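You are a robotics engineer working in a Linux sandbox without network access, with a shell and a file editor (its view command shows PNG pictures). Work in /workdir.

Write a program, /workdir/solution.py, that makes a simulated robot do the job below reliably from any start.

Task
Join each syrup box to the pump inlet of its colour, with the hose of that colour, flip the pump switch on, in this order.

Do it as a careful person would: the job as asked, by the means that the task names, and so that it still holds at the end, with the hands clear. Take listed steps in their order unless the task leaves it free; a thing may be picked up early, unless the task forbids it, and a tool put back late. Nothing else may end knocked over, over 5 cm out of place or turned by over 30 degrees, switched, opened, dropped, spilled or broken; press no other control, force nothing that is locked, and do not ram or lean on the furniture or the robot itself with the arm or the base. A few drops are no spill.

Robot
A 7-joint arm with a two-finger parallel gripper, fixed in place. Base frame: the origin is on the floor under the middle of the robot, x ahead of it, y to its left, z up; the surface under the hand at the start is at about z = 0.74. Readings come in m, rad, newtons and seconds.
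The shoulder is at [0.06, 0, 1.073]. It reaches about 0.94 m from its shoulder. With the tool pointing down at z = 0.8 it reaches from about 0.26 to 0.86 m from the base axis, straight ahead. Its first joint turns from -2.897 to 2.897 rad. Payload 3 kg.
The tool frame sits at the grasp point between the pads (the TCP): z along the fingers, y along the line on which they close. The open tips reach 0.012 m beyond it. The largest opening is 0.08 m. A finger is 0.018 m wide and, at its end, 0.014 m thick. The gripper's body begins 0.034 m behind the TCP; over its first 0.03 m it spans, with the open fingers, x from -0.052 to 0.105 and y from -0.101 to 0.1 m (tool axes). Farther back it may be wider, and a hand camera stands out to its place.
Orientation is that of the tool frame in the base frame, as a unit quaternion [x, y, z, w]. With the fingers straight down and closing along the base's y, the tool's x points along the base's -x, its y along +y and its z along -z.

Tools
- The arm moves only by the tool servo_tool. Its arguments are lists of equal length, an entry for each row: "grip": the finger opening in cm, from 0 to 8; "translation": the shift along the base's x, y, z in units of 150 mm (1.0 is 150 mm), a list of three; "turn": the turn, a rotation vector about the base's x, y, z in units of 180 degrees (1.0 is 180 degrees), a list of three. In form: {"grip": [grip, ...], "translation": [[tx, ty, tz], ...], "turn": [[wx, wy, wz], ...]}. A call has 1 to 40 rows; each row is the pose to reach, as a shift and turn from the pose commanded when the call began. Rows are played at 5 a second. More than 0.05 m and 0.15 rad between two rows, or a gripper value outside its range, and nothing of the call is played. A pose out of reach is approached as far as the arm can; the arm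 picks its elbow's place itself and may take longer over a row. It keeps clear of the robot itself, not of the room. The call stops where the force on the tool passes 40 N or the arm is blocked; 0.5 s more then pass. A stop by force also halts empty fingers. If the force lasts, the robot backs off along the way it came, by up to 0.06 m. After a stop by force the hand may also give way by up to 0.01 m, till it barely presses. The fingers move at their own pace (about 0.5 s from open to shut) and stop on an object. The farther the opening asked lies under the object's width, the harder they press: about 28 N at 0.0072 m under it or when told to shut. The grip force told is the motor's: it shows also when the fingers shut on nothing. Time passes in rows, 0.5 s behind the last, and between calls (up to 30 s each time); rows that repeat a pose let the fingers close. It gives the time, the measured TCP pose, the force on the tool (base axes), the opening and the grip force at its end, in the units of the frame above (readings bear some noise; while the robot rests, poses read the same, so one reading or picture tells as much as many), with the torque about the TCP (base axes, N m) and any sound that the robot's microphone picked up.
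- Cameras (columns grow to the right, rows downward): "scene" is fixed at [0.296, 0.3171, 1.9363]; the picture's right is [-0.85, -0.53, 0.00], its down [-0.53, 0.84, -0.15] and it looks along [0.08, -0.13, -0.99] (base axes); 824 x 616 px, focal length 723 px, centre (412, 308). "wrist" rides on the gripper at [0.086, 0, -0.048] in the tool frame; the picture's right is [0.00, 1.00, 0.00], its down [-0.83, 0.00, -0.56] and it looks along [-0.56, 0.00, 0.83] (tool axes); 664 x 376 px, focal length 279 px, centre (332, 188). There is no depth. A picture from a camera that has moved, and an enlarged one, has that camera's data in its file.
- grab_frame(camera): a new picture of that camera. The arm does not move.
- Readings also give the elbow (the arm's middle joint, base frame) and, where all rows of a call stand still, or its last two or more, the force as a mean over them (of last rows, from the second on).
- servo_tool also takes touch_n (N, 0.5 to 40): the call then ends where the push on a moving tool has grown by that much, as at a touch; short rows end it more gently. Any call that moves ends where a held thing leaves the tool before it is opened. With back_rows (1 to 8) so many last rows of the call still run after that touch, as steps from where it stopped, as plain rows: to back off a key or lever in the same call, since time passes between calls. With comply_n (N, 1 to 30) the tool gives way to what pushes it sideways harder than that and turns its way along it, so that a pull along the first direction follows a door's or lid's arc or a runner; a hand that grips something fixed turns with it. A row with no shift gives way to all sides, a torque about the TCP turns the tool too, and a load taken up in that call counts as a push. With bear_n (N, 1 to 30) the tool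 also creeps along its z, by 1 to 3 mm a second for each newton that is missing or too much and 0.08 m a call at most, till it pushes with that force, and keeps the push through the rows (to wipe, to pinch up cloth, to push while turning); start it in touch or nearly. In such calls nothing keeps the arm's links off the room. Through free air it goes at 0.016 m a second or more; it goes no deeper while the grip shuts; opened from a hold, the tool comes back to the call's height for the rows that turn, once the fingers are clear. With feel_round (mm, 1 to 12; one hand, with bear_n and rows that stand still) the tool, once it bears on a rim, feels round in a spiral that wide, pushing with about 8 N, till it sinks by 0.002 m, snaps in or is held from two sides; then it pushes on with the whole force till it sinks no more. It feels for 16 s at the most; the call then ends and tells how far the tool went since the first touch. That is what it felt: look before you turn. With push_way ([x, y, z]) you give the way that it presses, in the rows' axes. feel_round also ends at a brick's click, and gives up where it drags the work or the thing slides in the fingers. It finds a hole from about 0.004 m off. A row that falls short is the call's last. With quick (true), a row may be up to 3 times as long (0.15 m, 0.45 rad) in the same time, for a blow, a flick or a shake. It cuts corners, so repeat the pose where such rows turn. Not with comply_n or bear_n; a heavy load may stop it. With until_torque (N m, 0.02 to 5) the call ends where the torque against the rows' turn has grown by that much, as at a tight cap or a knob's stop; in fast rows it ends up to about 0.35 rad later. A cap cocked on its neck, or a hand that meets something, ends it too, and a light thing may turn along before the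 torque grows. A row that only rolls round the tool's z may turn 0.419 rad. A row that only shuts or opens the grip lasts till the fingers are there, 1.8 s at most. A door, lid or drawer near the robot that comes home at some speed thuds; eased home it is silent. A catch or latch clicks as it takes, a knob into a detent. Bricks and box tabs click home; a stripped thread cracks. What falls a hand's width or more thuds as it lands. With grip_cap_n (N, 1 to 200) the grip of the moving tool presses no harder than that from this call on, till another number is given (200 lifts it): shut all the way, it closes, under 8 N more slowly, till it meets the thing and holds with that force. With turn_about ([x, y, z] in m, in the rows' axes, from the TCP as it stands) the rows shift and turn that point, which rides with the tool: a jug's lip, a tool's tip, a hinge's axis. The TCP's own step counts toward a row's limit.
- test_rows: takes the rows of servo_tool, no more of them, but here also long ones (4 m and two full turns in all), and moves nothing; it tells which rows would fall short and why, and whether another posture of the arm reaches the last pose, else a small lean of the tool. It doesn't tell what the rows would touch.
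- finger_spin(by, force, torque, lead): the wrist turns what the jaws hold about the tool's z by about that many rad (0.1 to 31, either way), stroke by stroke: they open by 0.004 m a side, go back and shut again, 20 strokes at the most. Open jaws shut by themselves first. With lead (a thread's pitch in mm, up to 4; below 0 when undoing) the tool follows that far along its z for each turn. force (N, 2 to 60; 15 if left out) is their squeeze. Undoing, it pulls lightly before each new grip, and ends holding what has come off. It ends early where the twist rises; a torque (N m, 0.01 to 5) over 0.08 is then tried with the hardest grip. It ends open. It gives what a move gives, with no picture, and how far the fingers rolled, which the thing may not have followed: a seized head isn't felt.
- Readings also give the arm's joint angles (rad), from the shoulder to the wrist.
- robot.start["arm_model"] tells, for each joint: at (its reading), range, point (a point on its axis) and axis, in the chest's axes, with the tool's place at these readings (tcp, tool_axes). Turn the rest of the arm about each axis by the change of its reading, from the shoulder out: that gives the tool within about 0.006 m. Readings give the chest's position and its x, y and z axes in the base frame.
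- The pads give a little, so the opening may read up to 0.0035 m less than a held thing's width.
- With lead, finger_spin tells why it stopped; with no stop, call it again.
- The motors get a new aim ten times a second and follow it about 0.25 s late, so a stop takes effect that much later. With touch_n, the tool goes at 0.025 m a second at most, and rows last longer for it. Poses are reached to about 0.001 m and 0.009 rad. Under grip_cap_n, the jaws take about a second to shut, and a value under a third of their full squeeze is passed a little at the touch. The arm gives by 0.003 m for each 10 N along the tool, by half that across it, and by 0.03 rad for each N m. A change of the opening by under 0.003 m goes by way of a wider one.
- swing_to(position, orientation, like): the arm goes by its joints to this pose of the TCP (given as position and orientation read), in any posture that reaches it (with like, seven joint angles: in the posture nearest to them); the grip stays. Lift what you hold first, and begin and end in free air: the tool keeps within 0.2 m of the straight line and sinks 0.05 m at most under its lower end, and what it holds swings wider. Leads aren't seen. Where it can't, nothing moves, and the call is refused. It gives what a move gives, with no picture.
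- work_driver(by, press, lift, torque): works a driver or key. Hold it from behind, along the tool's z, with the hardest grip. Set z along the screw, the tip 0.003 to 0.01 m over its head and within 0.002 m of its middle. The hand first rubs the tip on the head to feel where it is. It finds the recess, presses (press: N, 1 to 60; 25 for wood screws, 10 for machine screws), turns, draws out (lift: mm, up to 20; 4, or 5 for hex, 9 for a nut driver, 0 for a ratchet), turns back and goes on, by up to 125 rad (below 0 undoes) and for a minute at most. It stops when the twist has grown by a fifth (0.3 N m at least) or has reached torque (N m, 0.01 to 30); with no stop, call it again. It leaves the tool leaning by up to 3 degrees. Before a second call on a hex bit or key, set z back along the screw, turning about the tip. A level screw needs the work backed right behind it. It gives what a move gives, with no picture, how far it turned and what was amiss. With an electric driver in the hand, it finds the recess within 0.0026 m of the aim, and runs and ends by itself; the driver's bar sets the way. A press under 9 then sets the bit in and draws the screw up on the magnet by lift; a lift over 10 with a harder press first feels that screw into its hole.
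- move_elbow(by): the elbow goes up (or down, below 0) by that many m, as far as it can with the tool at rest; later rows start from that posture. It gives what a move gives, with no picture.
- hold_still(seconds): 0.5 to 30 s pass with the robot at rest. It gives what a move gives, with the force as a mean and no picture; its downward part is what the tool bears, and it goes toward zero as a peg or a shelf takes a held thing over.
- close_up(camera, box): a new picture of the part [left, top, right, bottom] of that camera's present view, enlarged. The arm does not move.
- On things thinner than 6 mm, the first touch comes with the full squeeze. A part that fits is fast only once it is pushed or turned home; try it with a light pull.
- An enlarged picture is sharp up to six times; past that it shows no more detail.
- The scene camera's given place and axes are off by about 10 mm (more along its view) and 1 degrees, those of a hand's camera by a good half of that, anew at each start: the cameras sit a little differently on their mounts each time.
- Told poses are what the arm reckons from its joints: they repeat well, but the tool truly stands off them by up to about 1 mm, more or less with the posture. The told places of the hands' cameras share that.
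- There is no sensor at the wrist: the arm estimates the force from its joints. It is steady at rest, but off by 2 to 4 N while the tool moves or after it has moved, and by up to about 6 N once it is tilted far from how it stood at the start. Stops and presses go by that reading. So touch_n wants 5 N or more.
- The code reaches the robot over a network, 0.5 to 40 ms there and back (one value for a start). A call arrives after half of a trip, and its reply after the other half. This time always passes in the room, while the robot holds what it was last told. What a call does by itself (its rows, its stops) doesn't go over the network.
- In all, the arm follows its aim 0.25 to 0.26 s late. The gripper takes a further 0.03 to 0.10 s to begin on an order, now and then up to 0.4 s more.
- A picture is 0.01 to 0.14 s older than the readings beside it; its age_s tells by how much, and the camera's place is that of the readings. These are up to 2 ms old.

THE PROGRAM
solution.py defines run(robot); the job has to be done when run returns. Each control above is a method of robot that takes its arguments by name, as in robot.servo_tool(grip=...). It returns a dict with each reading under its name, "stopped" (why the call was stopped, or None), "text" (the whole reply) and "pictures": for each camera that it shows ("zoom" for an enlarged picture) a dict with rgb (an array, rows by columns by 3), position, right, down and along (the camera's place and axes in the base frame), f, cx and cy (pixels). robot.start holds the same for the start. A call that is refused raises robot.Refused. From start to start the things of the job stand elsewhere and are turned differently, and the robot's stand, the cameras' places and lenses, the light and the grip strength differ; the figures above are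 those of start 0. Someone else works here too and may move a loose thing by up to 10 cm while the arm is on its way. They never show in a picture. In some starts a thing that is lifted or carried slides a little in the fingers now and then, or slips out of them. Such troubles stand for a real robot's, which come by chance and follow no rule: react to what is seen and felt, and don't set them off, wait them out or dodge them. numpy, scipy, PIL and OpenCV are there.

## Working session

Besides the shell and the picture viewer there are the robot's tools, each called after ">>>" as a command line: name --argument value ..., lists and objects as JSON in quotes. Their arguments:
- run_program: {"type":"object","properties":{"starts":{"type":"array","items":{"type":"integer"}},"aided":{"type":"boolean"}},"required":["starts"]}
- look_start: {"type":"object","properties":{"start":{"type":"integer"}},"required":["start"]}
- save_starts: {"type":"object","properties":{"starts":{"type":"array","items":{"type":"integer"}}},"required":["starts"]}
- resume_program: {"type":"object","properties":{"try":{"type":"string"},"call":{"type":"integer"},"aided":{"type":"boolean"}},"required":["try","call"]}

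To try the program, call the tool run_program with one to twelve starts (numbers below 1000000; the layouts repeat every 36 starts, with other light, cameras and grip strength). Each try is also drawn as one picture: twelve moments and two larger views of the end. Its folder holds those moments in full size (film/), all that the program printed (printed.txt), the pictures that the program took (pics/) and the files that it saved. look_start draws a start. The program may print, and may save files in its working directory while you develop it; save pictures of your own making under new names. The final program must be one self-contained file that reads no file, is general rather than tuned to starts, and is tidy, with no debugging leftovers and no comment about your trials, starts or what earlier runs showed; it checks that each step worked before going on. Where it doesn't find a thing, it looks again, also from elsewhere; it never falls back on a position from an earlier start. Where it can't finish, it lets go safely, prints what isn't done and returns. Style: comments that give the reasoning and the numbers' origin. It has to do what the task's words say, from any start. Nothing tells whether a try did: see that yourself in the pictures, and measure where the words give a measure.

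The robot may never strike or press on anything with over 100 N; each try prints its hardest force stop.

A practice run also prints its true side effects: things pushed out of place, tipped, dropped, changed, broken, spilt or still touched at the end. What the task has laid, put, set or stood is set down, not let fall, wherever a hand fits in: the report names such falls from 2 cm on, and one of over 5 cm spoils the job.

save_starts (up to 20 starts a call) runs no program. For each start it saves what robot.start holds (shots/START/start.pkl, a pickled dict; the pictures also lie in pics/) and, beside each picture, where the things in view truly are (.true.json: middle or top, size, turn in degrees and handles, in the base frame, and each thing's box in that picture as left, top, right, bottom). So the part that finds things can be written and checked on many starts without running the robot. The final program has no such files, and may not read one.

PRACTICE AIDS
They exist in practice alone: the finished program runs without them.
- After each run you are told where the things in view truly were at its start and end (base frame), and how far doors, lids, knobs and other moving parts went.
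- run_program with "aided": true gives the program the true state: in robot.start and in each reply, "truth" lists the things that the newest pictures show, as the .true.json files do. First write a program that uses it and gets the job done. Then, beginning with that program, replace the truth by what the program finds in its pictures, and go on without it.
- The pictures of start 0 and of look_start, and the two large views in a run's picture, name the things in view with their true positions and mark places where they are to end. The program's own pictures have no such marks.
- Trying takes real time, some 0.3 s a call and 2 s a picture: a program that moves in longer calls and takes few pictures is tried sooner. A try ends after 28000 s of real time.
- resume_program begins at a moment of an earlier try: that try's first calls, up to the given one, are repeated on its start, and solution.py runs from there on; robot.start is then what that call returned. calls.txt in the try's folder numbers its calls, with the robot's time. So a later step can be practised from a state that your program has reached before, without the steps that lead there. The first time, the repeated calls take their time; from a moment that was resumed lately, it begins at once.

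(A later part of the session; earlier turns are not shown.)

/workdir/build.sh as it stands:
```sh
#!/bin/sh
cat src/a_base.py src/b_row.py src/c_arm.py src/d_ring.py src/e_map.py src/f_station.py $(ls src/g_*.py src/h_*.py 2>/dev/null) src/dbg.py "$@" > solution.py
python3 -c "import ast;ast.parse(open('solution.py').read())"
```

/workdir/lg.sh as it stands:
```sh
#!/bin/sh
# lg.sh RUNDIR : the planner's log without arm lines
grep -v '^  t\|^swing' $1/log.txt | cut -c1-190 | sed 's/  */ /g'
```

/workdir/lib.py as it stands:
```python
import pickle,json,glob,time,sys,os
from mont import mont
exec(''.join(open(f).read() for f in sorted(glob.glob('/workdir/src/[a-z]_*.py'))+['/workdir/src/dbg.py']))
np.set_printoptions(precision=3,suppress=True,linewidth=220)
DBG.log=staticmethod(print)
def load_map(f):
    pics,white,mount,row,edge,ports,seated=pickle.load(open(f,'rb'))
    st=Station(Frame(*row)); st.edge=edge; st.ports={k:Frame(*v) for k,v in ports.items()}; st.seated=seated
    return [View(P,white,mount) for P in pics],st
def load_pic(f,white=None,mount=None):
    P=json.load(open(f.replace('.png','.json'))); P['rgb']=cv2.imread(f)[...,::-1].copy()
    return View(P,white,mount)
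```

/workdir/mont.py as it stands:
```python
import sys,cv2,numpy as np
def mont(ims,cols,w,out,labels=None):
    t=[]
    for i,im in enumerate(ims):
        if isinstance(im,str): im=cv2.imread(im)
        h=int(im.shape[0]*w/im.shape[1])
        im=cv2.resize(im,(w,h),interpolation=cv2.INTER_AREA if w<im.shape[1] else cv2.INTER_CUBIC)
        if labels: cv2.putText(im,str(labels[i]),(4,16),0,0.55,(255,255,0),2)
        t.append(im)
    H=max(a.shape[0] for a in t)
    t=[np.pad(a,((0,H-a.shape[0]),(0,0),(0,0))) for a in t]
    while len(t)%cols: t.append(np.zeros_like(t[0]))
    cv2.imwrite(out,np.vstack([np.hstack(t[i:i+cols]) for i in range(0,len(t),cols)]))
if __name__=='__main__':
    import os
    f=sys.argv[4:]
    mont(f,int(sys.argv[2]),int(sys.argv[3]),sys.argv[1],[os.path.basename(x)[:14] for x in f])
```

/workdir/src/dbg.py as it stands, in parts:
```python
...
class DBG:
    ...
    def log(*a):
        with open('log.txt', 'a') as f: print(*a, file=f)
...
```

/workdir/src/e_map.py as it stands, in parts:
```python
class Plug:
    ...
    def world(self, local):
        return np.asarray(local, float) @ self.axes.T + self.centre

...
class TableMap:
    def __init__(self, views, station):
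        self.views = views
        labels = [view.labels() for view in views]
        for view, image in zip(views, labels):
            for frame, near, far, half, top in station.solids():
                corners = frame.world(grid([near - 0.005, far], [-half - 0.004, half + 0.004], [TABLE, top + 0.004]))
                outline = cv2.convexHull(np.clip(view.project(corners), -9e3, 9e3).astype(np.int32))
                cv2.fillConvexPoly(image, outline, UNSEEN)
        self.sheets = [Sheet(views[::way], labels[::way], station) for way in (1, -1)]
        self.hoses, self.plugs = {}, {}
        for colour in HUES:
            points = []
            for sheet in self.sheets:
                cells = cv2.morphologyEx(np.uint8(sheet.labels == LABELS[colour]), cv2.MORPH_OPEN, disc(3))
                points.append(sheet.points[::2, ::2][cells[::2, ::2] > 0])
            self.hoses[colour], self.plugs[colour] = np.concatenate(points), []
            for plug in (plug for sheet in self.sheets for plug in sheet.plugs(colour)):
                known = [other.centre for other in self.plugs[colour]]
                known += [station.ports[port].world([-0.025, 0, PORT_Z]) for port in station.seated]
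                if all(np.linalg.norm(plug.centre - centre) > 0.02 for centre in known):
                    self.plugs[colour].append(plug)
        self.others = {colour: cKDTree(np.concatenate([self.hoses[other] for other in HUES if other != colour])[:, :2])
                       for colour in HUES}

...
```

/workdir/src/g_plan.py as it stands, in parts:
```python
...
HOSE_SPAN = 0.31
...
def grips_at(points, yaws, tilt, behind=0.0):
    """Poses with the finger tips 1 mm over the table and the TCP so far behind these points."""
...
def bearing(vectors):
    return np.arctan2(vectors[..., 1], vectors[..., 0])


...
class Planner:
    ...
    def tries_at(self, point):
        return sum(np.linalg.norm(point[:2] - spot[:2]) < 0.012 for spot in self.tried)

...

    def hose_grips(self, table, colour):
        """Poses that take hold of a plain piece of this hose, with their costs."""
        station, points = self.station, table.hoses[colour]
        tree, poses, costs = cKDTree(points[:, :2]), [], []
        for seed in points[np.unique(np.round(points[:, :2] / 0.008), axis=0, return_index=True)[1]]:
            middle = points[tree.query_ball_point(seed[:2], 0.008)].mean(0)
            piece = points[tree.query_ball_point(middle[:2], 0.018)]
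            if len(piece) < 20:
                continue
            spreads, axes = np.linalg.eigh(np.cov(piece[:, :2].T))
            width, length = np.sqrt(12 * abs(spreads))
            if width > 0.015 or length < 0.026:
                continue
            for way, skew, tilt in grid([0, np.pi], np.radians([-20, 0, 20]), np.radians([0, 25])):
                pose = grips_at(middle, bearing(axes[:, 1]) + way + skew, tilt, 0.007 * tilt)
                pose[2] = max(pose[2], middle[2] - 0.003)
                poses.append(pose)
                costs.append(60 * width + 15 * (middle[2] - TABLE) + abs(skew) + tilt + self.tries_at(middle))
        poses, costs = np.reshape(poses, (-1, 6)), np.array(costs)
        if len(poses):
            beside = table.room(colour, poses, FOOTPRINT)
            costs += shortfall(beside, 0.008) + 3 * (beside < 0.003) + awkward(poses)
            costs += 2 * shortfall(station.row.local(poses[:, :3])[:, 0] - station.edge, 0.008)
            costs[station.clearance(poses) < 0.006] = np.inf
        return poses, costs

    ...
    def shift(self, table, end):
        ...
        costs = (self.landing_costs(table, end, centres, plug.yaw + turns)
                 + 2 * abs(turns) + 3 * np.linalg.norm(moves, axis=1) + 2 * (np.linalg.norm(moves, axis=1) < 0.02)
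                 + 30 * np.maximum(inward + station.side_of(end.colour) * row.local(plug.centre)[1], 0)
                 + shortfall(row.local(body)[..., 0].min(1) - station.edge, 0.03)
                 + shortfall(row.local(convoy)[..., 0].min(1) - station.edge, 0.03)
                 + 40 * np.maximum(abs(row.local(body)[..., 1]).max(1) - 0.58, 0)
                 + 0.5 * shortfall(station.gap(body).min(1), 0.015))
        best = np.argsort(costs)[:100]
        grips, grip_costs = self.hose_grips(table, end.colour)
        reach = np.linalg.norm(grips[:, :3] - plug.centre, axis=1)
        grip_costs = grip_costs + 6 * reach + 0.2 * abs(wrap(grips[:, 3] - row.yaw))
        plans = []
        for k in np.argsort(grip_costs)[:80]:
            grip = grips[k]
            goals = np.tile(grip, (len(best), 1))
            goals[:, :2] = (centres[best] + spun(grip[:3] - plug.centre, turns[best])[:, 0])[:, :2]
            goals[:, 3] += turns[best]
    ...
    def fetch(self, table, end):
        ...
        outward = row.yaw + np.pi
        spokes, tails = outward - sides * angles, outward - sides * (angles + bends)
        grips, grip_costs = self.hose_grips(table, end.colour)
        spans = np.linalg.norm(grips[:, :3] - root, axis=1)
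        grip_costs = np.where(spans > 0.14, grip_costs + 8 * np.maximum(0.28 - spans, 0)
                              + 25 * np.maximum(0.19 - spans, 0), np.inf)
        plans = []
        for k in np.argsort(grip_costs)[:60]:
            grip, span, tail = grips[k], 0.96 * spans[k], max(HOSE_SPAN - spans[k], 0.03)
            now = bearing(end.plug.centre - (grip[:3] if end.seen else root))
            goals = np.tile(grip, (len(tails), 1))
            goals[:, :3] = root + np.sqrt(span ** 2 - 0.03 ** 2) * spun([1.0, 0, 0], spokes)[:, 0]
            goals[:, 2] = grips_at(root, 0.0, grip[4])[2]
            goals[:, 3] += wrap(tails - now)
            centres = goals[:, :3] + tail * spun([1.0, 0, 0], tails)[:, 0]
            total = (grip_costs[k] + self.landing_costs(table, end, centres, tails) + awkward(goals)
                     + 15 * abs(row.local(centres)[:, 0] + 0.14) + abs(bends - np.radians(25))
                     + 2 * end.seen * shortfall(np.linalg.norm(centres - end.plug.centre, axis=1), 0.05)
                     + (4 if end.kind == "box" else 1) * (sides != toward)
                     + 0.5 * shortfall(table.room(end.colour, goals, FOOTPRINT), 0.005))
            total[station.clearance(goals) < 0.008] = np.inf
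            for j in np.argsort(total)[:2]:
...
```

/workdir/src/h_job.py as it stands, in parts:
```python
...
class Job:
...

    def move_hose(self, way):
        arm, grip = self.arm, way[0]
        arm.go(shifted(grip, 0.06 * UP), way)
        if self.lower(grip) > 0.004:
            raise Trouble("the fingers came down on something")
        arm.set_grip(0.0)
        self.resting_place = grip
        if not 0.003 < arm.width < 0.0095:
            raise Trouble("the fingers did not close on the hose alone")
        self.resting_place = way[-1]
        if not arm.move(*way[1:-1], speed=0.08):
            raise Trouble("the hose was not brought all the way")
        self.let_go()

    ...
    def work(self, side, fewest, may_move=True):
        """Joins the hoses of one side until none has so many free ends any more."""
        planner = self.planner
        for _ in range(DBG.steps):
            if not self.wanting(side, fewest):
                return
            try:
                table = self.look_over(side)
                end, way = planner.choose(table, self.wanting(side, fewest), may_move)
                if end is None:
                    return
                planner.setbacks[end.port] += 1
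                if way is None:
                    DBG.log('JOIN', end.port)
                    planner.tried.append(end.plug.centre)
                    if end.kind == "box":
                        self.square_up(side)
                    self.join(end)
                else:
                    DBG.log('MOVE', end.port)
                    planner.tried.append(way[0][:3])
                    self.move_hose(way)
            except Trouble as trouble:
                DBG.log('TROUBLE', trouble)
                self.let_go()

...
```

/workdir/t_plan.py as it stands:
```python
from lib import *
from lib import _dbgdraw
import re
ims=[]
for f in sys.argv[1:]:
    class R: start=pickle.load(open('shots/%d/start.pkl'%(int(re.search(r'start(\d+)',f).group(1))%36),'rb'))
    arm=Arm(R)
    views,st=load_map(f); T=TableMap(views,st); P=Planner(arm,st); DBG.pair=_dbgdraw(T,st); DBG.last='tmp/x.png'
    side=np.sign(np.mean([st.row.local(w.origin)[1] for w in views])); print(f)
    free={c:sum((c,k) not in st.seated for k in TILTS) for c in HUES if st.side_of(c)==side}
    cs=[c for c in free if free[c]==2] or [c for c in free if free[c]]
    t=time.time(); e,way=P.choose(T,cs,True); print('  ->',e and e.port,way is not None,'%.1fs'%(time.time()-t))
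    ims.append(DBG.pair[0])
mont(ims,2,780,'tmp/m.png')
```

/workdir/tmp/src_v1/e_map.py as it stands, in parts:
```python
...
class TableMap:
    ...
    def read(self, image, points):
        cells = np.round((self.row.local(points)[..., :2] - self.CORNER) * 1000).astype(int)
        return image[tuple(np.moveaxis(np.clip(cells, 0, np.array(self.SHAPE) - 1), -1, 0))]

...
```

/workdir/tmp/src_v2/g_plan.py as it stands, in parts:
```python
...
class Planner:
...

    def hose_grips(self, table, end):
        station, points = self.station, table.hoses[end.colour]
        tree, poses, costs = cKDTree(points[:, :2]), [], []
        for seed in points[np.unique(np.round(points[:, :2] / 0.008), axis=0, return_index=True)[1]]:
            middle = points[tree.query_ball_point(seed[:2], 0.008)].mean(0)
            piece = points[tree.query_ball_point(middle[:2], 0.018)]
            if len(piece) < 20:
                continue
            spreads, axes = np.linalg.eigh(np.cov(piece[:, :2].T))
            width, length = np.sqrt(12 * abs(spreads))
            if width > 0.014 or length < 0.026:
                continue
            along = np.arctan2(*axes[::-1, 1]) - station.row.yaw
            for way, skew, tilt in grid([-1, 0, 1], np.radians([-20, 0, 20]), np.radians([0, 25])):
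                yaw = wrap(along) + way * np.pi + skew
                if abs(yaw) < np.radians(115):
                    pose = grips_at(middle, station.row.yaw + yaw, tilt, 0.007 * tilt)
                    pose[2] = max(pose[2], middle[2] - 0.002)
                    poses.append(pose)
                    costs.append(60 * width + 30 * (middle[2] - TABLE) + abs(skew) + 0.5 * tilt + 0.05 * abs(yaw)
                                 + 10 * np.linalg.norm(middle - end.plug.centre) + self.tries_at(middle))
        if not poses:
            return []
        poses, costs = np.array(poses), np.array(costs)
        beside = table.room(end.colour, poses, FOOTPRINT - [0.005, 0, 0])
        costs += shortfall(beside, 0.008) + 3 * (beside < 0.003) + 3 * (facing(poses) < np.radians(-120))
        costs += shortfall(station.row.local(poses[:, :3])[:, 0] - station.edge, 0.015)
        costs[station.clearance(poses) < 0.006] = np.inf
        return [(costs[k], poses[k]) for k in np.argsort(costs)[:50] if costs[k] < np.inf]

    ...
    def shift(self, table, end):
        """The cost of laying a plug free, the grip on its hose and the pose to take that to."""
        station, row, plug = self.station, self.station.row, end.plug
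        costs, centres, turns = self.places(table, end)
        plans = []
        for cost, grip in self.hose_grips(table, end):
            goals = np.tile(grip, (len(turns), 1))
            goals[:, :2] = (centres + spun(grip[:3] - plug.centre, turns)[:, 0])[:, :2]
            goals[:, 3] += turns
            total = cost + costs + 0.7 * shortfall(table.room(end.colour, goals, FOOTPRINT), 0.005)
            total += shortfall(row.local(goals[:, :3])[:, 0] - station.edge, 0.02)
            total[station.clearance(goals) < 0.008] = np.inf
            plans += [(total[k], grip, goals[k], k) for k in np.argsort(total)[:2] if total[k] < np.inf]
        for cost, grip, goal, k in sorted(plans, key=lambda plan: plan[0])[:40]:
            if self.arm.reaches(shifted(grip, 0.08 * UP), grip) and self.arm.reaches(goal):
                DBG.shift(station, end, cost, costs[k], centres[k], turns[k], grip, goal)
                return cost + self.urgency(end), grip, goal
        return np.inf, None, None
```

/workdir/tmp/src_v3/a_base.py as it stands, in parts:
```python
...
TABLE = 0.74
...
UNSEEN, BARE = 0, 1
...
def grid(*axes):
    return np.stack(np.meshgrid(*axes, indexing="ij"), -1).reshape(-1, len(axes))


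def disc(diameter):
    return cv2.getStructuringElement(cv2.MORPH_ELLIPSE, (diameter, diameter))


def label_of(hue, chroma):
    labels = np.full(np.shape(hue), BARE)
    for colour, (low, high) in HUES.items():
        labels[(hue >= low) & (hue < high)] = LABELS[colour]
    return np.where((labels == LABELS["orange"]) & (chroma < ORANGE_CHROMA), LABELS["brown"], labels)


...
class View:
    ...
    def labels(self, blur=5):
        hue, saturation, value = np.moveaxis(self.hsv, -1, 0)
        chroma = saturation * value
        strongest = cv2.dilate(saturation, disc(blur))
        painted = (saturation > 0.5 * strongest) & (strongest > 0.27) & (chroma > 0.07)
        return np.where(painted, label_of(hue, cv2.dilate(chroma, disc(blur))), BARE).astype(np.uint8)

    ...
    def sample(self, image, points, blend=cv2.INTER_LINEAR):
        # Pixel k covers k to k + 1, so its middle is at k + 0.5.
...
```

```bash
cd /workdir && python3 - <<'EOF'
def sub(f,a,b):
    s=open(f).read(); assert s.count(a)==1,(f,a,s.count(a)); open(f,'w').write(s.replace(a,b))
f='src/a_base.py'
sub(f,'''        return np.where(painted, label_of''','''        # Gloss pales a stripe in the middle of a plug.
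        painted |= (cv2.morphologyEx(np.uint8(painted), cv2.MORPH_CLOSE, disc(9)) > 0) & (saturation > 0.17)
        return np.where(painted, label_of''')
EOF
./build.sh; python3 t_plan.py runs/018_start40/d016_map.pkl runs/018_start41/d0[67]*_map.pkl 2>&1 | cut -c1-170 | sed 's/  */ /g'
```

```text
runs/018_start40/d016_map.pkl
pick? ('brown', 'box') [-127. 427. 749.] yaw 89 facing 60 clear 0.028 beside 0.038 0 True
pick? ('brown', 'inlet') [-183. 78. 751.] yaw -108 facing 81 turned clear 0.022 beside 0.001 0 True
pick? ('blue', 'inlet') [-40. 115. 748.] yaw -103 facing 80 turned clear -0.041 beside 0.001 0 True
shift? ('brown', 'inlet') seen cost 3.0 plug [-183. 78.] -108 to [-169. 18.] -108 grip [-175. 109.] 71 0 z13 to [-162. 49.] 71
shift? ('blue', 'inlet') seen cost 5.6 plug [-40. 115.] -103 to [-179. 135.] -103 grip [-49. 263.] -21 25 z16 to [-188. 283.] -21
 -> ('brown', 'inlet') True 1.8s
runs/018_start41/d060_map.pkl
pick? ('orange', 'box') [-147. -285. 750.] yaw -89 facing -76 clear 0.043 beside 0.000 0 True
pick? ('yellow', 'box') [-165. -309. 749.] yaw -87 facing -71 clear 0.036 beside 0.001 0 True
fetch? ('green', 'box') GUESS cost 4.7 plug [-332. -193.] -162 to [-185. -359.] -110 grip [-229. -139.] 64 0 z13 to [-146. -251.] 116
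fetch? ('yellow', 'box') seen cost 8.2 plug [-165. -309.] -87 to [-119. -332.] -70 grip [-173. -268.] -94 0 z13 to [-140. -275.] -85
fetch? ('orange', 'box') seen cost 8.4 plug [-147. -285.] -89 to [-227. -244.] -105 grip [-159. -247.] 88 0 z13 to [-214. -194.] 57
 -> ('green', 'box') True 1.9s
runs/018_start41/d061_map.pkl
pick? ('orange', 'box') [-148. -284. 752.] yaw -88 facing -75 clear 0.043 beside 0.000 0 True
pick? ('yellow', 'box') [-164. -308. 749.] yaw -85 facing -68 clear 0.036 beside 0.000 0 True
fetch? ('green', 'box') GUESS cost 4.9 plug [-331. -194.] -162 to [-159. -365.] -95 grip [-232. -147.] 61 0 z13 to [-149. -256.] 128
fetch? ('yellow', 'box') seen cost 8.2 plug [-164. -308.] -85 to [-119. -332.] -70 grip [-173. -267.] -94 0 z13 to [-140. -274.] -85
fetch? ('orange', 'box') seen cost 8.5 plug [-148. -284.] -88 to [-227. -244.] -105 grip [-158. -246.] 89 0 z13 to [-213. -193.] 58
 -> ('green', 'box') True 2.2s
runs/018_start41/d062_map.pkl
pick? ('orange', 'box') [-148. -285. 751.] yaw -87 facing -74 clear 0.044 beside 0.000 0 True
pick? ('yellow', 'box') [-165. -308. 751.] yaw -82 facing -65 clear 0.038 beside 0.000 0 True
fetch? ('green', 'box') GUESS cost 4.8 plug [-331. -194.] -162 to [-186. -359.] -110 grip [-232. -145.] 62 0 z13 to [-148. -255.] 114
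fetch? ('yellow', 'box') seen cost 8.2 plug [-165. -308.] -82 to [-118. -332.] -70 grip [-173. -266.] -95 0 z13 to [-140. -274.] -85
fetch? ('orange', 'box') seen cost 8.4 plug [-148. -285.] -87 to [-228. -243.] -105 grip [-159. -249.] 94 0 z13 to [-215. -195.] 62
 -> ('green', 'box') True 1.9s
runs/018_start41/d067_map.pkl
pick? ('orange', 'box') [-150. -276. 751.] yaw -82 facing -70 clear 0.047 beside 0.000 0 True
pick? ('yellow', 'box') [-174. -302. 749.] yaw -87 facing -71 clear 0.044 beside 0.001 0 True
fetch? ('green', 'box') GUESS cost 4.0 plug [-332. -193.] -162 to [-158. -365.] -95 grip [-232. -145.] 61 0 z13 to [-149. -255.] 128
fetch? ('yellow', 'box') seen cost 7.6 plug [-174. -302.] -87 to [-120. -332.] -70 grip [-181. -264.] 88 0 z13 to [-141. -276.] 97
fetch? ('orange', 'box') seen cost 8.2 plug [-150. -276.] -82 to [-118. -292.] -70 grip [-161. -233.] -97 0 z13 to [-139. -233.] -92
 -> ('green', 'box') True 2.0s
runs/018_start41/d070_map.pkl
pick? ('orange', 'box') [-151. -275. 751.] yaw -79 facing -67 clear 0.050 beside 0.006 0 True
pick? ('yellow', 'box') [-186. -302. 750.] yaw -90 facing -73 clear 0.055 beside 0.002 0 True
 -> ('orange', 'box') False 0.1s
runs/018_start41/d075_map.pkl
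pick? ('orange', 'box') [-186. -269. 748.] yaw -87 facing -76 clear 0.068 beside 0.001 0 True
pick? ('yellow', 'box') [-160. -321. 751.] yaw -89 facing -71 clear 0.031 beside 0.021 0 True
 -> ('yellow', 'box') False 0.1s
runs/018_start41/d079_map.pkl
pick? ('blue', 'box') [-192. 302. 748.] yaw 92 facing 38 clear 0.048 beside 0.016 0 True
 -> ('blue', 'box') False 0.1s
```

```bash
cd /workdir && python3 - <<'EOF'
import cv2
from mont import mont
import glob
L=['runs/018_start41/m049.png','runs/018_start41/m060.png','runs/018_start36/m043.png','runs/018_start36/m082.png']
L=[l for l in L if glob.glob(l)]; print(L)
mont([cv2.imread(l)[:,:780] for l in L],2,700,'tmp/m.png',L)
EOF
cat > t_x.py <<'EOF'
from lib import *
import collections
H=np.zeros((12,9),int)
for f in sorted(glob.glob('runs/01[78]*/d00[045]_map.pkl')):
    views,st=load_map(f)
    for v in views:
        L=v.labels(); pts=st.row.world(grid(np.arange(-0.23,-0.02,0.001),np.arange(-0.5,0.5,0.001),[0.748])).reshape(210,-1,3)
        l=v.sample(L,pts,cv2.INTER_NEAREST); h=v.sample(v.hsv,pts,cv2.INTER_NEAREST)[...,0]; c=v.sample(cv2.dilate(v.hsv[...,1]*v.hsv[...,2],disc(5)),pts,cv2.INTER_NEAREST)
        m=(l>1)&(h<28)
        H+=np.histogram2d(h[m],c[m],[np.arange(-20,29,4),np.arange(0,0.91,0.1)])[0].astype(int)
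for k,r in zip(range(-20,28,4),H): print(k,r)
EOF
python3 t_x.py
```

```text
['runs/018_start41/m049.png', 'runs/018_start41/m060.png', 'runs/018_start36/m082.png']Traceback (most recent call last):
  File "/workdir/t_x.py", line 7, in <module>
    L=v.labels(); pts=st.row.world(grid(np.arange(-0.23,-0.02,0.001),np.arange(-0.5,0.5,0.001),[0.748])).reshape(210,-1,3)
                      ~~~~~~~~~~~~~~~~~~~~~~~~~~~~~~~~~~~~~~~~~~~~~~~~~~~~~~~~~~~~~~~~~~~~~~~~~~~~~~~~~~~~~~~~~~^^^^^^^^^^
ValueError: cannot reshape array of size 633000 into shape (210,newaxis,3)
```

View /workdir/tmp/m.png

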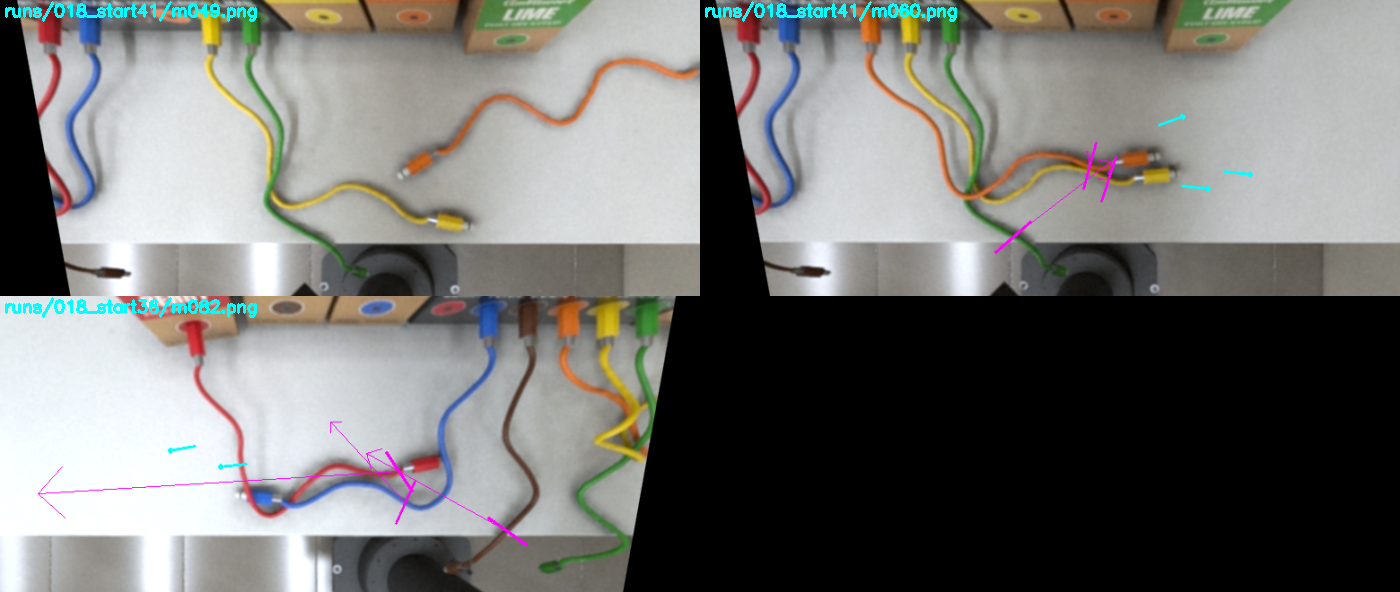

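```bash
cd /workdir && sed -i 's/reshape(210,-1,3)/reshape(211,-1,3)/' t_x.py && python3 t_x.py
```

```text
-20 [  0   0   0   4  12  90 186  29   0]
-16 [  0   0   0   5  11 112 290 107   0]
-12 [  0   0   0   6  40 196 522 159   0]
-8 [   0    0    4   38  167 1514 2364 1300  321]
-4 [    0     1   102   684  6323 16853 18462 12756  4737]
0 [   0    6  157  416 1275 2408 2872  709   14]
4 [  0  76 198 234 141 157  91   4   0]
8 [   0 1217  771  174  121   81   18    0    2]
12 [   0 6073 3869  182  139  129   92   16    4]
16 [    0  7707 11867   838   307  3393  6618  2137   261]
20 [    3  1707  6085   335   205  3242 18149 20496  5896]
24 [   2  224 1102   89   73  165  813 5090 5082]
```

```bash
cd /workdir && python3 - <<'EOF'
def sub(f,a,b):
    s=open(f).read(); assert s.count(a)==1,(f,a,s.count(a)); open(f,'w').write(s.replace(a,b))
f='src/a_base.py'
sub(f,'''        return np.where(painted, label_of(hue, cv2.dilate(chroma, disc(blur))), BARE).astype(np.uint8)''',
'''        chroma = cv2.dilate(chroma, disc(blur))
        # The same gloss turns brown toward red, but leaves it duller than red is.
        return np.where(painted, label_of(hue + 6 * (chroma < 0.28), chroma), BARE).astype(np.uint8)''')
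f='src/e_map.py'
sub(f,'''                points.append(sheet.points[::2, ::2][cells[::2, ::2] > 0])''','''                _, parts, sizes, _ = cv2.connectedComponentsWithStats(cells)
                kept = (cells > 0) & (sizes[parts, cv2.CC_STAT_AREA] > 50)
                points.append(sheet.points[::2, ::2][kept[::2, ::2]])''')
f='src/g_plan.py'
sub(f,'''    def hose_grips(self, table, colour):
        """Poses that take hold of a plain piece of this hose, with their costs."""
        station, points = self.station, table.hoses[colour]
        tree, poses, costs = cKDTree(points[:, :2]), [], []
''','''    def hose_grips(self, table, end):
        """Poses that take hold of a plain piece of the hose or of this end's plug, with their costs."""
        station, colour, points = self.station, end.colour, table.hoses[end.colour]
        tree, holds, poses, costs = cKDTree(points[:, :2]), [], [], []
        if end.seen:
            holds = [(end.plug.world([x, 0, 0]), end.plug.yaw, 0.8, [0]) for x in (-0.008, 0.002, 0.012)]
''')
sub(f,'''            if width > 0.015 or length < 0.026:
                continue
            for way, skew, tilt in grid([0, np.pi], np.radians([-20, 0, 20]), np.radians([0, 25])):
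                pose = grips_at(middle, bearing(axes[:, 1]) + way + skew, tilt, 0.007 * tilt)
                pose[2] = max(pose[2], middle[2] - 0.003)
                poses.append(pose)
                costs.append(60 * width + 15 * (middle[2] - TABLE) + abs(skew) + tilt + self.tries_at(middle))
''','''            if width < 0.015 and length > 0.026:
                holds.append((middle, bearing(axes[:, 1]), 60 * width, [-20, 0, 20]))
        for middle, yaw, cost, skews in holds:
            for way, skew, tilt in grid([0, np.pi], np.radians(skews), np.radians([0, 25])):
                pose = grips_at(middle, yaw + way + skew, tilt, 0.007 * tilt)
                pose[2] = max(pose[2], middle[2] - 0.003)
                poses.append(pose)
                costs.append(cost + 15 * (middle[2] - TABLE) + abs(skew) + tilt + self.tries_at(middle))
''')
s=open(f).read().replace('self.hose_grips(table, end.colour)','self.hose_grips(table, end)'); open(f,'w').write(s)
sub(f,'''            grip, span, tail = grips[k], 0.96 * spans[k], max(HOSE_SPAN - spans[k], 0.03)
            now = bearing(end.plug.centre - (grip[:3] if end.seen else root))
''','''            grip, span, tail = grips[k], 0.96 * spans[k], max(HOSE_SPAN - spans[k], 0.03)
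            now = end.plug.yaw
            if end.seen:
                tail = np.linalg.norm(end.plug.centre - grip[:3])
                now = bearing(end.plug.world([0.03, 0, 0]) - grip[:3])
''')
f='src/h_job.py'
sub(f,'''    def move_hose(self, way):
        arm, grip = self.arm, way[0]
''','''    def move_hose(self, end, way):
        arm, grip = self.arm, way[0]
        on_plug = np.linalg.norm(grip[:2] - end.plug.centre[:2]) < 0.025
''')
sub(f,'if not 0.003 < arm.width < 0.0095:','if not 0.003 < arm.width < (0.0175 if on_plug else 0.0095):')
sub(f,'self.move_hose(way)','self.move_hose(end, way)')
EOF
./build.sh; python3 t_plan.py runs/018_start40/d016_map.pkl runs/018_start41/d06[07]*_map.pkl runs/018_start36/d082_map.pkl 2>&1 | cut -c1-170 | sed 's/  */ /g'
```

```text
runs/018_start40/d016_map.pkl
pick? ('brown', 'box') [-127. 427. 749.] yaw 89 facing 60 clear 0.028 beside 0.038 0 True
pick? ('brown', 'inlet') [-182. 78. 751.] yaw -108 facing 81 turned clear 0.022 beside 0.040 0 True
pick? ('blue', 'inlet') [-40. 115. 748.] yaw -103 facing 80 turned clear -0.041 beside 0.001 0 True
 -> ('brown', 'inlet') False 0.2s
runs/018_start41/d060_map.pkl
pick? ('orange', 'box') [-147. -285. 750.] yaw -89 facing -76 clear 0.043 beside 0.000 0 True
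pick? ('yellow', 'box') [-165. -309. 749.] yaw -87 facing -71 clear 0.036 beside 0.001 0 True
fetch? ('green', 'box') GUESS cost 4.7 plug [-332. -193.] -162 to [-185. -359.] -110 grip [-229. -139.] 64 0 z13 to [-146. -251.] 116
fetch? ('yellow', 'box') seen cost 4.1 plug [-165. -309.] -87 to [-105. -335.] -60 grip [-164. -318.] -87 25 z16 to [-111. -325.] -60
fetch? ('orange', 'box') seen cost 7.8 plug [-147. -285.] -89 to [-108. -306.] -60 grip [-147. -297.] 91 0 z13 to [-114. -295.] 120
 -> ('green', 'box') True 2.1s
runs/018_start41/d067_map.pkl
pick? ('orange', 'box') [-150. -276. 751.] yaw -82 facing -70 clear 0.047 beside 0.000 0 True
pick? ('yellow', 'box') [-174. -302. 749.] yaw -87 facing -71 clear 0.044 beside 0.001 0 True
fetch? ('green', 'box') GUESS cost 4.0 plug [-332. -193.] -162 to [-158. -365.] -95 grip [-232. -145.] 61 0 z13 to [-149. -255.] 128
fetch? ('yellow', 'box') seen cost 3.6 plug [-174. -302.] -87 to [-105. -333.] -60 grip [-173. -311.] -87 25 z16 to [-111. -323.] -60
fetch? ('orange', 'box') seen cost 8.0 plug [-150. -276.] -82 to [-124. -275.] -70 grip [-161. -233.] 83 0 z13 to [-139. -233.] 91
 -> ('green', 'box') True 1.9s
runs/018_start36/d082_map.pkl
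pick? ('red', 'inlet') [-156. 106. 749.] yaw -78 facing 61 turned clear 0.055 beside 0.001 0 True
pick? ('blue', 'box') [-194. 286. 751.] yaw 62 facing 4 clear 0.091 beside 0.000 0 True
fetch? ('red', 'inlet') seen cost 3.8 plug [-156. 106.] -78 to [-185. 569.] 80 grip [-166. 135.] -55 0 z13 to [-190. 538.] 100
fetch? ('blue', 'box') seen cost 5.1 plug [-194. 286.] 62 to [-147. 372.] 95 grip [-200. 104.] 119 0 z17 to [-131. 190.] 130
fetch? ('brown', 'box') GUESS cost 5.2 plug [-346. 30.] 178 to [-147. 290.] 95 grip [-212. -2.] 140 25 z16 to [-135. 156.] 57
 -> ('red', 'inlet') True 1.9s
```

>>> run_program --starts '[69,37,42,44]'

```text
start 69: the program ran to its end; ended at 784 s after 662 calls; force stops 0; side effects: none; picture: runs/019_start69/film.png
truly, at the start (base frame, m): brown hose middle [0.333, 0.517, 0.744]; brown hose plug middle [0.337, 0.695, 0.748], turned 3.0 degrees; brown hose plug middle [0.33, 0.339, 0.748], turned 178.0 degrees; orange hose middle [0.455, 0.056, 0.744]; orange hose plug middle [0.468, 0.234, 0.748], turned -3.0 degrees; orange hose plug middle [0.448, -0.122, 0.748], turned 177.0 degrees; red hose middle [0.356, 0.535, 0.748]; red hose plug middle [0.353, 0.714, 0.748], turned 176.0 degrees; red hose plug middle [0.369, 0.355, 0.748], turned 6.0 degrees; green hose middle [0.369, -0.02, 0.744]; green hose plug middle [0.372, 0.158, 0.748], turned 0.0 degrees; green hose plug middle [0.372, -0.198, 0.748], turned 180.0 degrees; blue hose middle [0.426, 0.444, 0.744]; blue hose plug middle [0.43, 0.624, 0.748], turned -2.0 degrees; blue hose plug middle [0.43, 0.266, 0.748], turned -180.0 degrees; yellow hose middle [0.334, 0.044, 0.746]
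truly, at the end (base frame, m): brown hose middle [0.43, 0.391, 0.777]; brown hose plug middle [0.512, 0.512, 0.785], turned -89.0 degrees; brown hose plug middle [0.512, 0.27, 0.785], turned -91.0 degrees; orange hose middle [0.432, 0.109, 0.784]; orange hose plug middle [0.512, 0.229, 0.785], turned -89.0 degrees; orange hose plug middle [0.513, -0.011, 0.785], turned -92.0 degrees; red hose middle [0.432, 0.475, 0.778]; red hose plug middle [0.494, 0.618, 0.785], turned 107.0 degrees; red hose plug middle [0.512, 0.35, 0.785], turned 89.0 degrees; green hose middle [0.434, 0.024, 0.774]; green hose plug middle [0.512, 0.149, 0.785], turned -88.0 degrees; green hose plug middle [0.513, -0.102, 0.785], turned -91.0 degrees; blue hose middle [0.464, 0.36, 0.771]; blue hose plug middle [0.516, 0.509, 0.749], turned -18.0 degrees; blue hose plug middle [0.513, 0.31, 0.785], turned -90.0 degrees; yellow hose middle [0.406, 0.126, 0.796]
Stopped: not all plugs could be joined
11 False ['snap', 'snap', 'snap', 'snap', 'snap', 'snap', 'thud', 'snap', 'snap', 'snap', 'snap', 'snap']

start 37: the program ran to its end; ended at 740 s after 624 calls; force stops 0; side effects: none; picture: runs/019_start37/film.png
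truly, at the start (base frame, m): brown hose middle [0.04, 0.509, 0.744]; brown hose plug middle [-0.091, 0.632, 0.748], turned 49.0 degrees; brown hose plug middle [0.172, 0.387, 0.748], turned -135.0 degrees; orange hose middle [0.504, 0.24, 0.744]; orange hose plug middle [0.36, 0.344, 0.748], turned 55.0 degrees; orange hose plug middle [0.652, 0.141, 0.748], turned -125.0 degrees; red hose middle [0.109, 0.532, 0.744]; red hose plug middle [-0.023, 0.653, 0.748], turned 51.0 degrees; red hose plug middle [0.241, 0.41, 0.748], turned -133.0 degrees; green hose middle [0.399, 0.183, 0.744]; green hose plug middle [0.281, 0.317, 0.748], turned 42.0 degrees; green hose plug middle [0.523, 0.054, 0.748], turned -137.0 degrees; blue hose middle [0.145, 0.562, 0.744]; blue hose plug middle [0.018, 0.687, 0.748], turned 47.0 degrees; blue hose plug middle [0.277, 0.442, 0.748], turned -134.0 degrees; yellow hose middle [0.411, 0.227, 0.744]
truly, at the end (base frame, m): brown hose middle [0.168, 0.51, 0.779]; brown hose plug middle [0.142, 0.654, 0.785], turned -44.0 degrees; brown hose plug middle [0.312, 0.483, 0.785], turned -47.0 degrees; orange hose middle [0.374, 0.306, 0.779]; orange hose plug middle [0.341, 0.454, 0.785], turned -43.0 degrees; orange hose plug middle [0.512, 0.283, 0.785], turned -45.0 degrees; red hose middle [0.112, 0.572, 0.773]; red hose plug middle [0.078, 0.716, 0.785], turned -44.0 degrees; red hose plug middle [0.256, 0.54, 0.785], turned -47.0 degrees; green hose middle [0.439, 0.264, 0.767]; green hose plug middle [0.398, 0.397, 0.785], turned -43.0 degrees; green hose plug middle [0.575, 0.209, 0.785], turned -50.0 degrees; blue hose middle [0.174, 0.478, 0.764]; blue hose plug middle [0.205, 0.59, 0.785], turned -45.0 degrees; blue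 hose plug middle [0.284, 0.51, 0.785], turned -45.0 degrees; yellow hose middle [0.385, 0.303, 0.77]
12 True ['snap', 'snap', 'snap', 'snap', 'snap', 'snap', 'snap', 'snap', 'snap', 'snap', 'snap', 'snap', 'click']

start 42: the program ran to its end; ended at 769 s after 649 calls; force stops 0; side effects: none; picture: runs/019_start42/film.png
truly, at the start (base frame, m): brown hose middle [0.401, 0.485, 0.744]; brown hose plug middle [0.41, 0.665, 0.748], turned 1.0 degrees; brown hose plug middle [0.42, 0.309, 0.748], turned -178.0 degrees; orange hose middle [0.499, -0.019, 0.744]; orange hose plug middle [0.514, 0.158, 0.748], turned -4.0 degrees; orange hose plug middle [0.492, -0.197, 0.748], turned 176.0 degrees; red hose middle [0.41, 0.42, 0.751]; red hose plug middle [0.422, 0.597, 0.748], turned -1.0 degrees; red hose plug middle [0.414, 0.242, 0.748], turned -180.0 degrees; green hose middle [0.392, -0.006, 0.744]; green hose plug middle [0.416, 0.171, 0.748], turned -7.0 degrees; green hose plug middle [0.375, -0.183, 0.748], turned 173.0 degrees; blue hose middle [0.491, 0.448, 0.744]; blue hose plug middle [0.479, 0.626, 0.748], turned 5.0 degrees; blue hose plug middle [0.51, 0.271, 0.748], turned -175.0 degrees; yellow hose middle [0.446, 0.001, 0.744]
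truly, at the end (base frame, m): brown hose middle [0.479, 0.343, 0.787]; brown hose plug middle [0.562, 0.462, 0.785], turned -89.0 degrees; brown hose plug middle [0.563, 0.221, 0.785], turned -91.0 degrees; orange hose middle [0.481, 0.06, 0.77]; orange hose plug middle [0.563, 0.179, 0.785], turned -88.0 degrees; orange hose plug middle [0.562, -0.061, 0.785], turned -92.0 degrees; red hose middle [0.493, 0.445, 0.78]; red hose plug middle [0.56, 0.602, 0.785], turned -73.0 degrees; red hose plug middle [0.562, 0.301, 0.785], turned -93.0 degrees; green hose middle [0.477, -0.022, 0.777]; green hose plug middle [0.563, 0.1, 0.785], turned -89.0 degrees; green hose plug middle [0.549, -0.158, 0.785], turned -102.0 degrees; blue hose middle [0.484, 0.353, 0.777]; blue hose plug middle [0.562, 0.372, 0.784], turned -90.0 degrees; blue hose plug middle [0.562, 0.261, 0.785], turned -93.0 degrees; yellow hose middle [0.461, 0.083, 0.768]
12 True ['snap', 'snap', 'snap', 'snap', 'snap', 'snap', 'snap', 'snap', 'snap', 'thud', 'snap', 'snap', 'snap', 'click']

start 44: the program ran to its end; ended at 806 s after 674 calls; force stops 0; side effects: none; picture: runs/019_start44/film.png
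truly, at the start (base frame, m): brown hose middle [0.165, 0.584, 0.744]; brown hose plug middle [0.037, 0.708, 0.748], turned 47.0 degrees; brown hose plug middle [0.298, 0.465, 0.748], turned -133.0 degrees; orange hose middle [0.554, 0.401, 0.744]; orange hose plug middle [0.442, 0.54, 0.748], turned 40.0 degrees; orange hose plug middle [0.67, 0.267, 0.748], turned -140.0 degrees; red hose middle [0.165, 0.663, 0.744]; red hose plug middle [0.03, 0.779, 0.748], turned 50.0 degrees; red hose plug middle [0.305, 0.552, 0.748], turned -130.0 degrees; green hose middle [0.5, 0.299, 0.744]; green hose plug middle [0.375, 0.426, 0.748], turned 46.0 degrees; green hose plug middle [0.63, 0.178, 0.748], turned -134.0 degrees; blue hose middle [0.236, 0.701, 0.744]; blue hose plug middle [0.126, 0.841, 0.748], turned 39.0 degrees; blue hose plug middle [0.351, 0.565, 0.748], turned -141.0 degrees; yellow hose middle [0.524, 0.346, 0.744]
truly, at the end (base frame, m): brown hose middle [0.277, 0.617, 0.778]; brown hose plug middle [0.248, 0.76, 0.784], turned -45.0 degrees; brown hose plug middle [0.419, 0.589, 0.785], turned -46.0 degrees; orange hose middle [0.477, 0.415, 0.776]; orange hose plug middle [0.448, 0.56, 0.785], turned -43.0 degrees; orange hose plug middle [0.619, 0.388, 0.785], turned -44.0 degrees; red hose middle [0.218, 0.679, 0.774]; red hose plug middle [0.184, 0.823, 0.785], turned -44.0 degrees; red hose plug middle [0.362, 0.646, 0.785], turned -47.0 degrees; green hose middle [0.549, 0.372, 0.777]; green hose plug middle [0.504, 0.503, 0.785], turned -45.0 degrees; green hose plug middle [0.672, 0.311, 0.785], turned -51.0 degrees; blue hose middle [0.281, 0.585, 0.764]; blue hose plug middle [0.312, 0.696, 0.784], turned -45.0 degrees; blue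 hose plug middle [0.391, 0.617, 0.785], turned -45.0 degrees; yellow hose middle [0.443, 0.419, 0.772]
12 True ['snap', 'snap', 'snap', 'snap', 'snap', 'snap', 'snap', 'snap', 'snap', 'snap', 'snap', 'snap', 'click']
```

```bash
cd /workdir; cat > st.sh <<'EOF'
#!/bin/sh
# one line for each run: the steps in short
for d in "$@"; do echo "${d##*/}: $(grep '^JOIN\|^MOVE\|^TROUBLE\|^FEEL\|^LOST\|^push\|^swing by rows\|^refused\|^not shown\|thud\|^SEATED' $d/log.txt | sed "s/^  t.*thud.*/THUD/; s/^SEATED.*/+/; s/JOIN ('\(...\)[a-z]*', '\(.\).*/J\1.\2/; s/MOVE ('\(...\)[a-z]*', '\(.\).*/m\1.\2/; s/^TROUBLE \(.*\)/[\1]/; s/^push.*/push/; s/^refused.*/refused/" | tr '\n' ' ' | sed 's/ +/+/g')"; done
EOF
chmod +x st.sh; ./st.sh runs/019_*; ./lg.sh runs/019_start69 | tail -32
```

```text
019_start37: Jbro.i+ mred.i Jred.i+ mblu.i Jblu.i+ mgre.i Jgre.i+ myel.i Jyel.i+ mora.i Jora.i+ mgre.b [the fingers came down on something] myel.b Jgre.b+ Jyel.b+ Jora.b swing by rows+ Jblu.b+ mred.b Jred.b+ mbro.b Jbro.b [the plug is not where it was seen] Jbro.b [the plug is not where it was seen] mbro.b Jbro.b+ 
019_start42: push push push Jgre.i+ Jyel.i+ Jred.i+ mbro.i mblu.i Jblu.i FEEL+ mbro.i Jbro.i+ mora.i mora.i Jora.i+ Jyel.b push+ swing by rows Jora.b refused+ mgre.b swing by rows Jgre.b refused+ mblu.b THUD Jblu.b+ mred.b Jred.b+ mbro.b Jbro.b+ 
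019_start44: Jgre.i+ Jbro.i+ Jred.i+ mblu.i Jblu.i [the plug lies too steeply] Jblu.i [the plug lies too steeply] mblu.i Jblu.i [the plug lies too steeply] Jblu.i+ Jyel.i [the plug lies too near the boxes] Jyel.i [the plug is not where it was seen] myel.i Jyel.i FEEL+ mora.i mora.i Jora.i+ mgre.b Jgre.b+ Jora.b+ myel.b Jyel.b+ Jblu.b+ mred.b Jred.b+ mbro.b mbro.b Jbro.b+ 
019_start69: push Jyel.i+ Jgre.i+ Jred.i+ Jbro.i+ mblu.i mblu.i mblu.i Jblu.i+ mora.i mora.i Jora.i+ myel.b mgre.b [a pose is out of reach] mgre.b [a pose is out of reach] myel.b THUD Jora.b refused refused refused refused refused refused refused refused refused refused refused+ Jyel.b swing by rows+ mgre.b [a pose is out of reach] mgre.b swing by rows Jgre.b swing by rows swing by rows swing by rows+ mred.b Jred.b+ mbro.b Jbro.b+ 
MOVE ('red', 'box')
MAP m067
pick? ('red', 'box') [-132. 367. 748.] yaw 81 facing 19 clear 0.019 beside 0.040 0 True
pick? ('blue', 'box') [-102. 32. 768.] yaw -142 facing 180 clear -0.017 beside 0.001 0 True
JOIN ('red', 'box')
box blue 60 [0.0009 0.1728] yaw 0.6 med 0.12
box red 60 [-0.0217 0.3706] yaw 14.7 med 0.12
box brown 60 [0.0008 0.2627] yaw 0.1 med 0.15
fit red [0.3934 0.6145 0.7474] [79.4 0.6] agree 41.0
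aim ('red', 'box') 60 [ 2. -1.1 -0.9] 62
SEATED ('red', 'box')
MAP m071
pick? ('blue', 'box') [-107. 39. 773.] yaw -151 facing 170 clear -0.028 beside 0.001 0 True
fetch? ('brown', 'box') GUESS cost 2.2 plug [-345. 42.] 176 to [-185. 279.] 110 grip [-232. 22.] 136 0 z13 to [-146. 171.] 70
MOVE ('brown', 'box')
MAP m074
pick? ('brown', 'box') [-189. 273. 748.] yaw 95 facing 33 clear 0.069 beside 0.040 0 True
pick? ('blue', 'box') [-109. 55. 782.] yaw -150 facing 170 clear -0.011 beside 0.000 0 True
JOIN ('brown', 'box')
box brown 60 [0.0003 0.2619] yaw -0.0 med 0.13
box blue 60 [0.0004 0.172 ] yaw 0.5 med 0.11
box red 54 [-0.0193 0.3717] yaw 14.7 med 0.13
fit brown [0.3375 0.5229 0.746 ] [95.8 -0.1] agree 37.5
aim ('brown', 'box') 60 [ 2.3 -0.4 -0.9] 62
SEATED ('brown', 'box')
MAP m078
MAP m079
MAP m080
MAP m081
pick? ('blue', 'box') [-110. 51. 777.] yaw -153 facing 168 clear -0.020 beside 0.008 0 True
MAP m082
MAP m083
```

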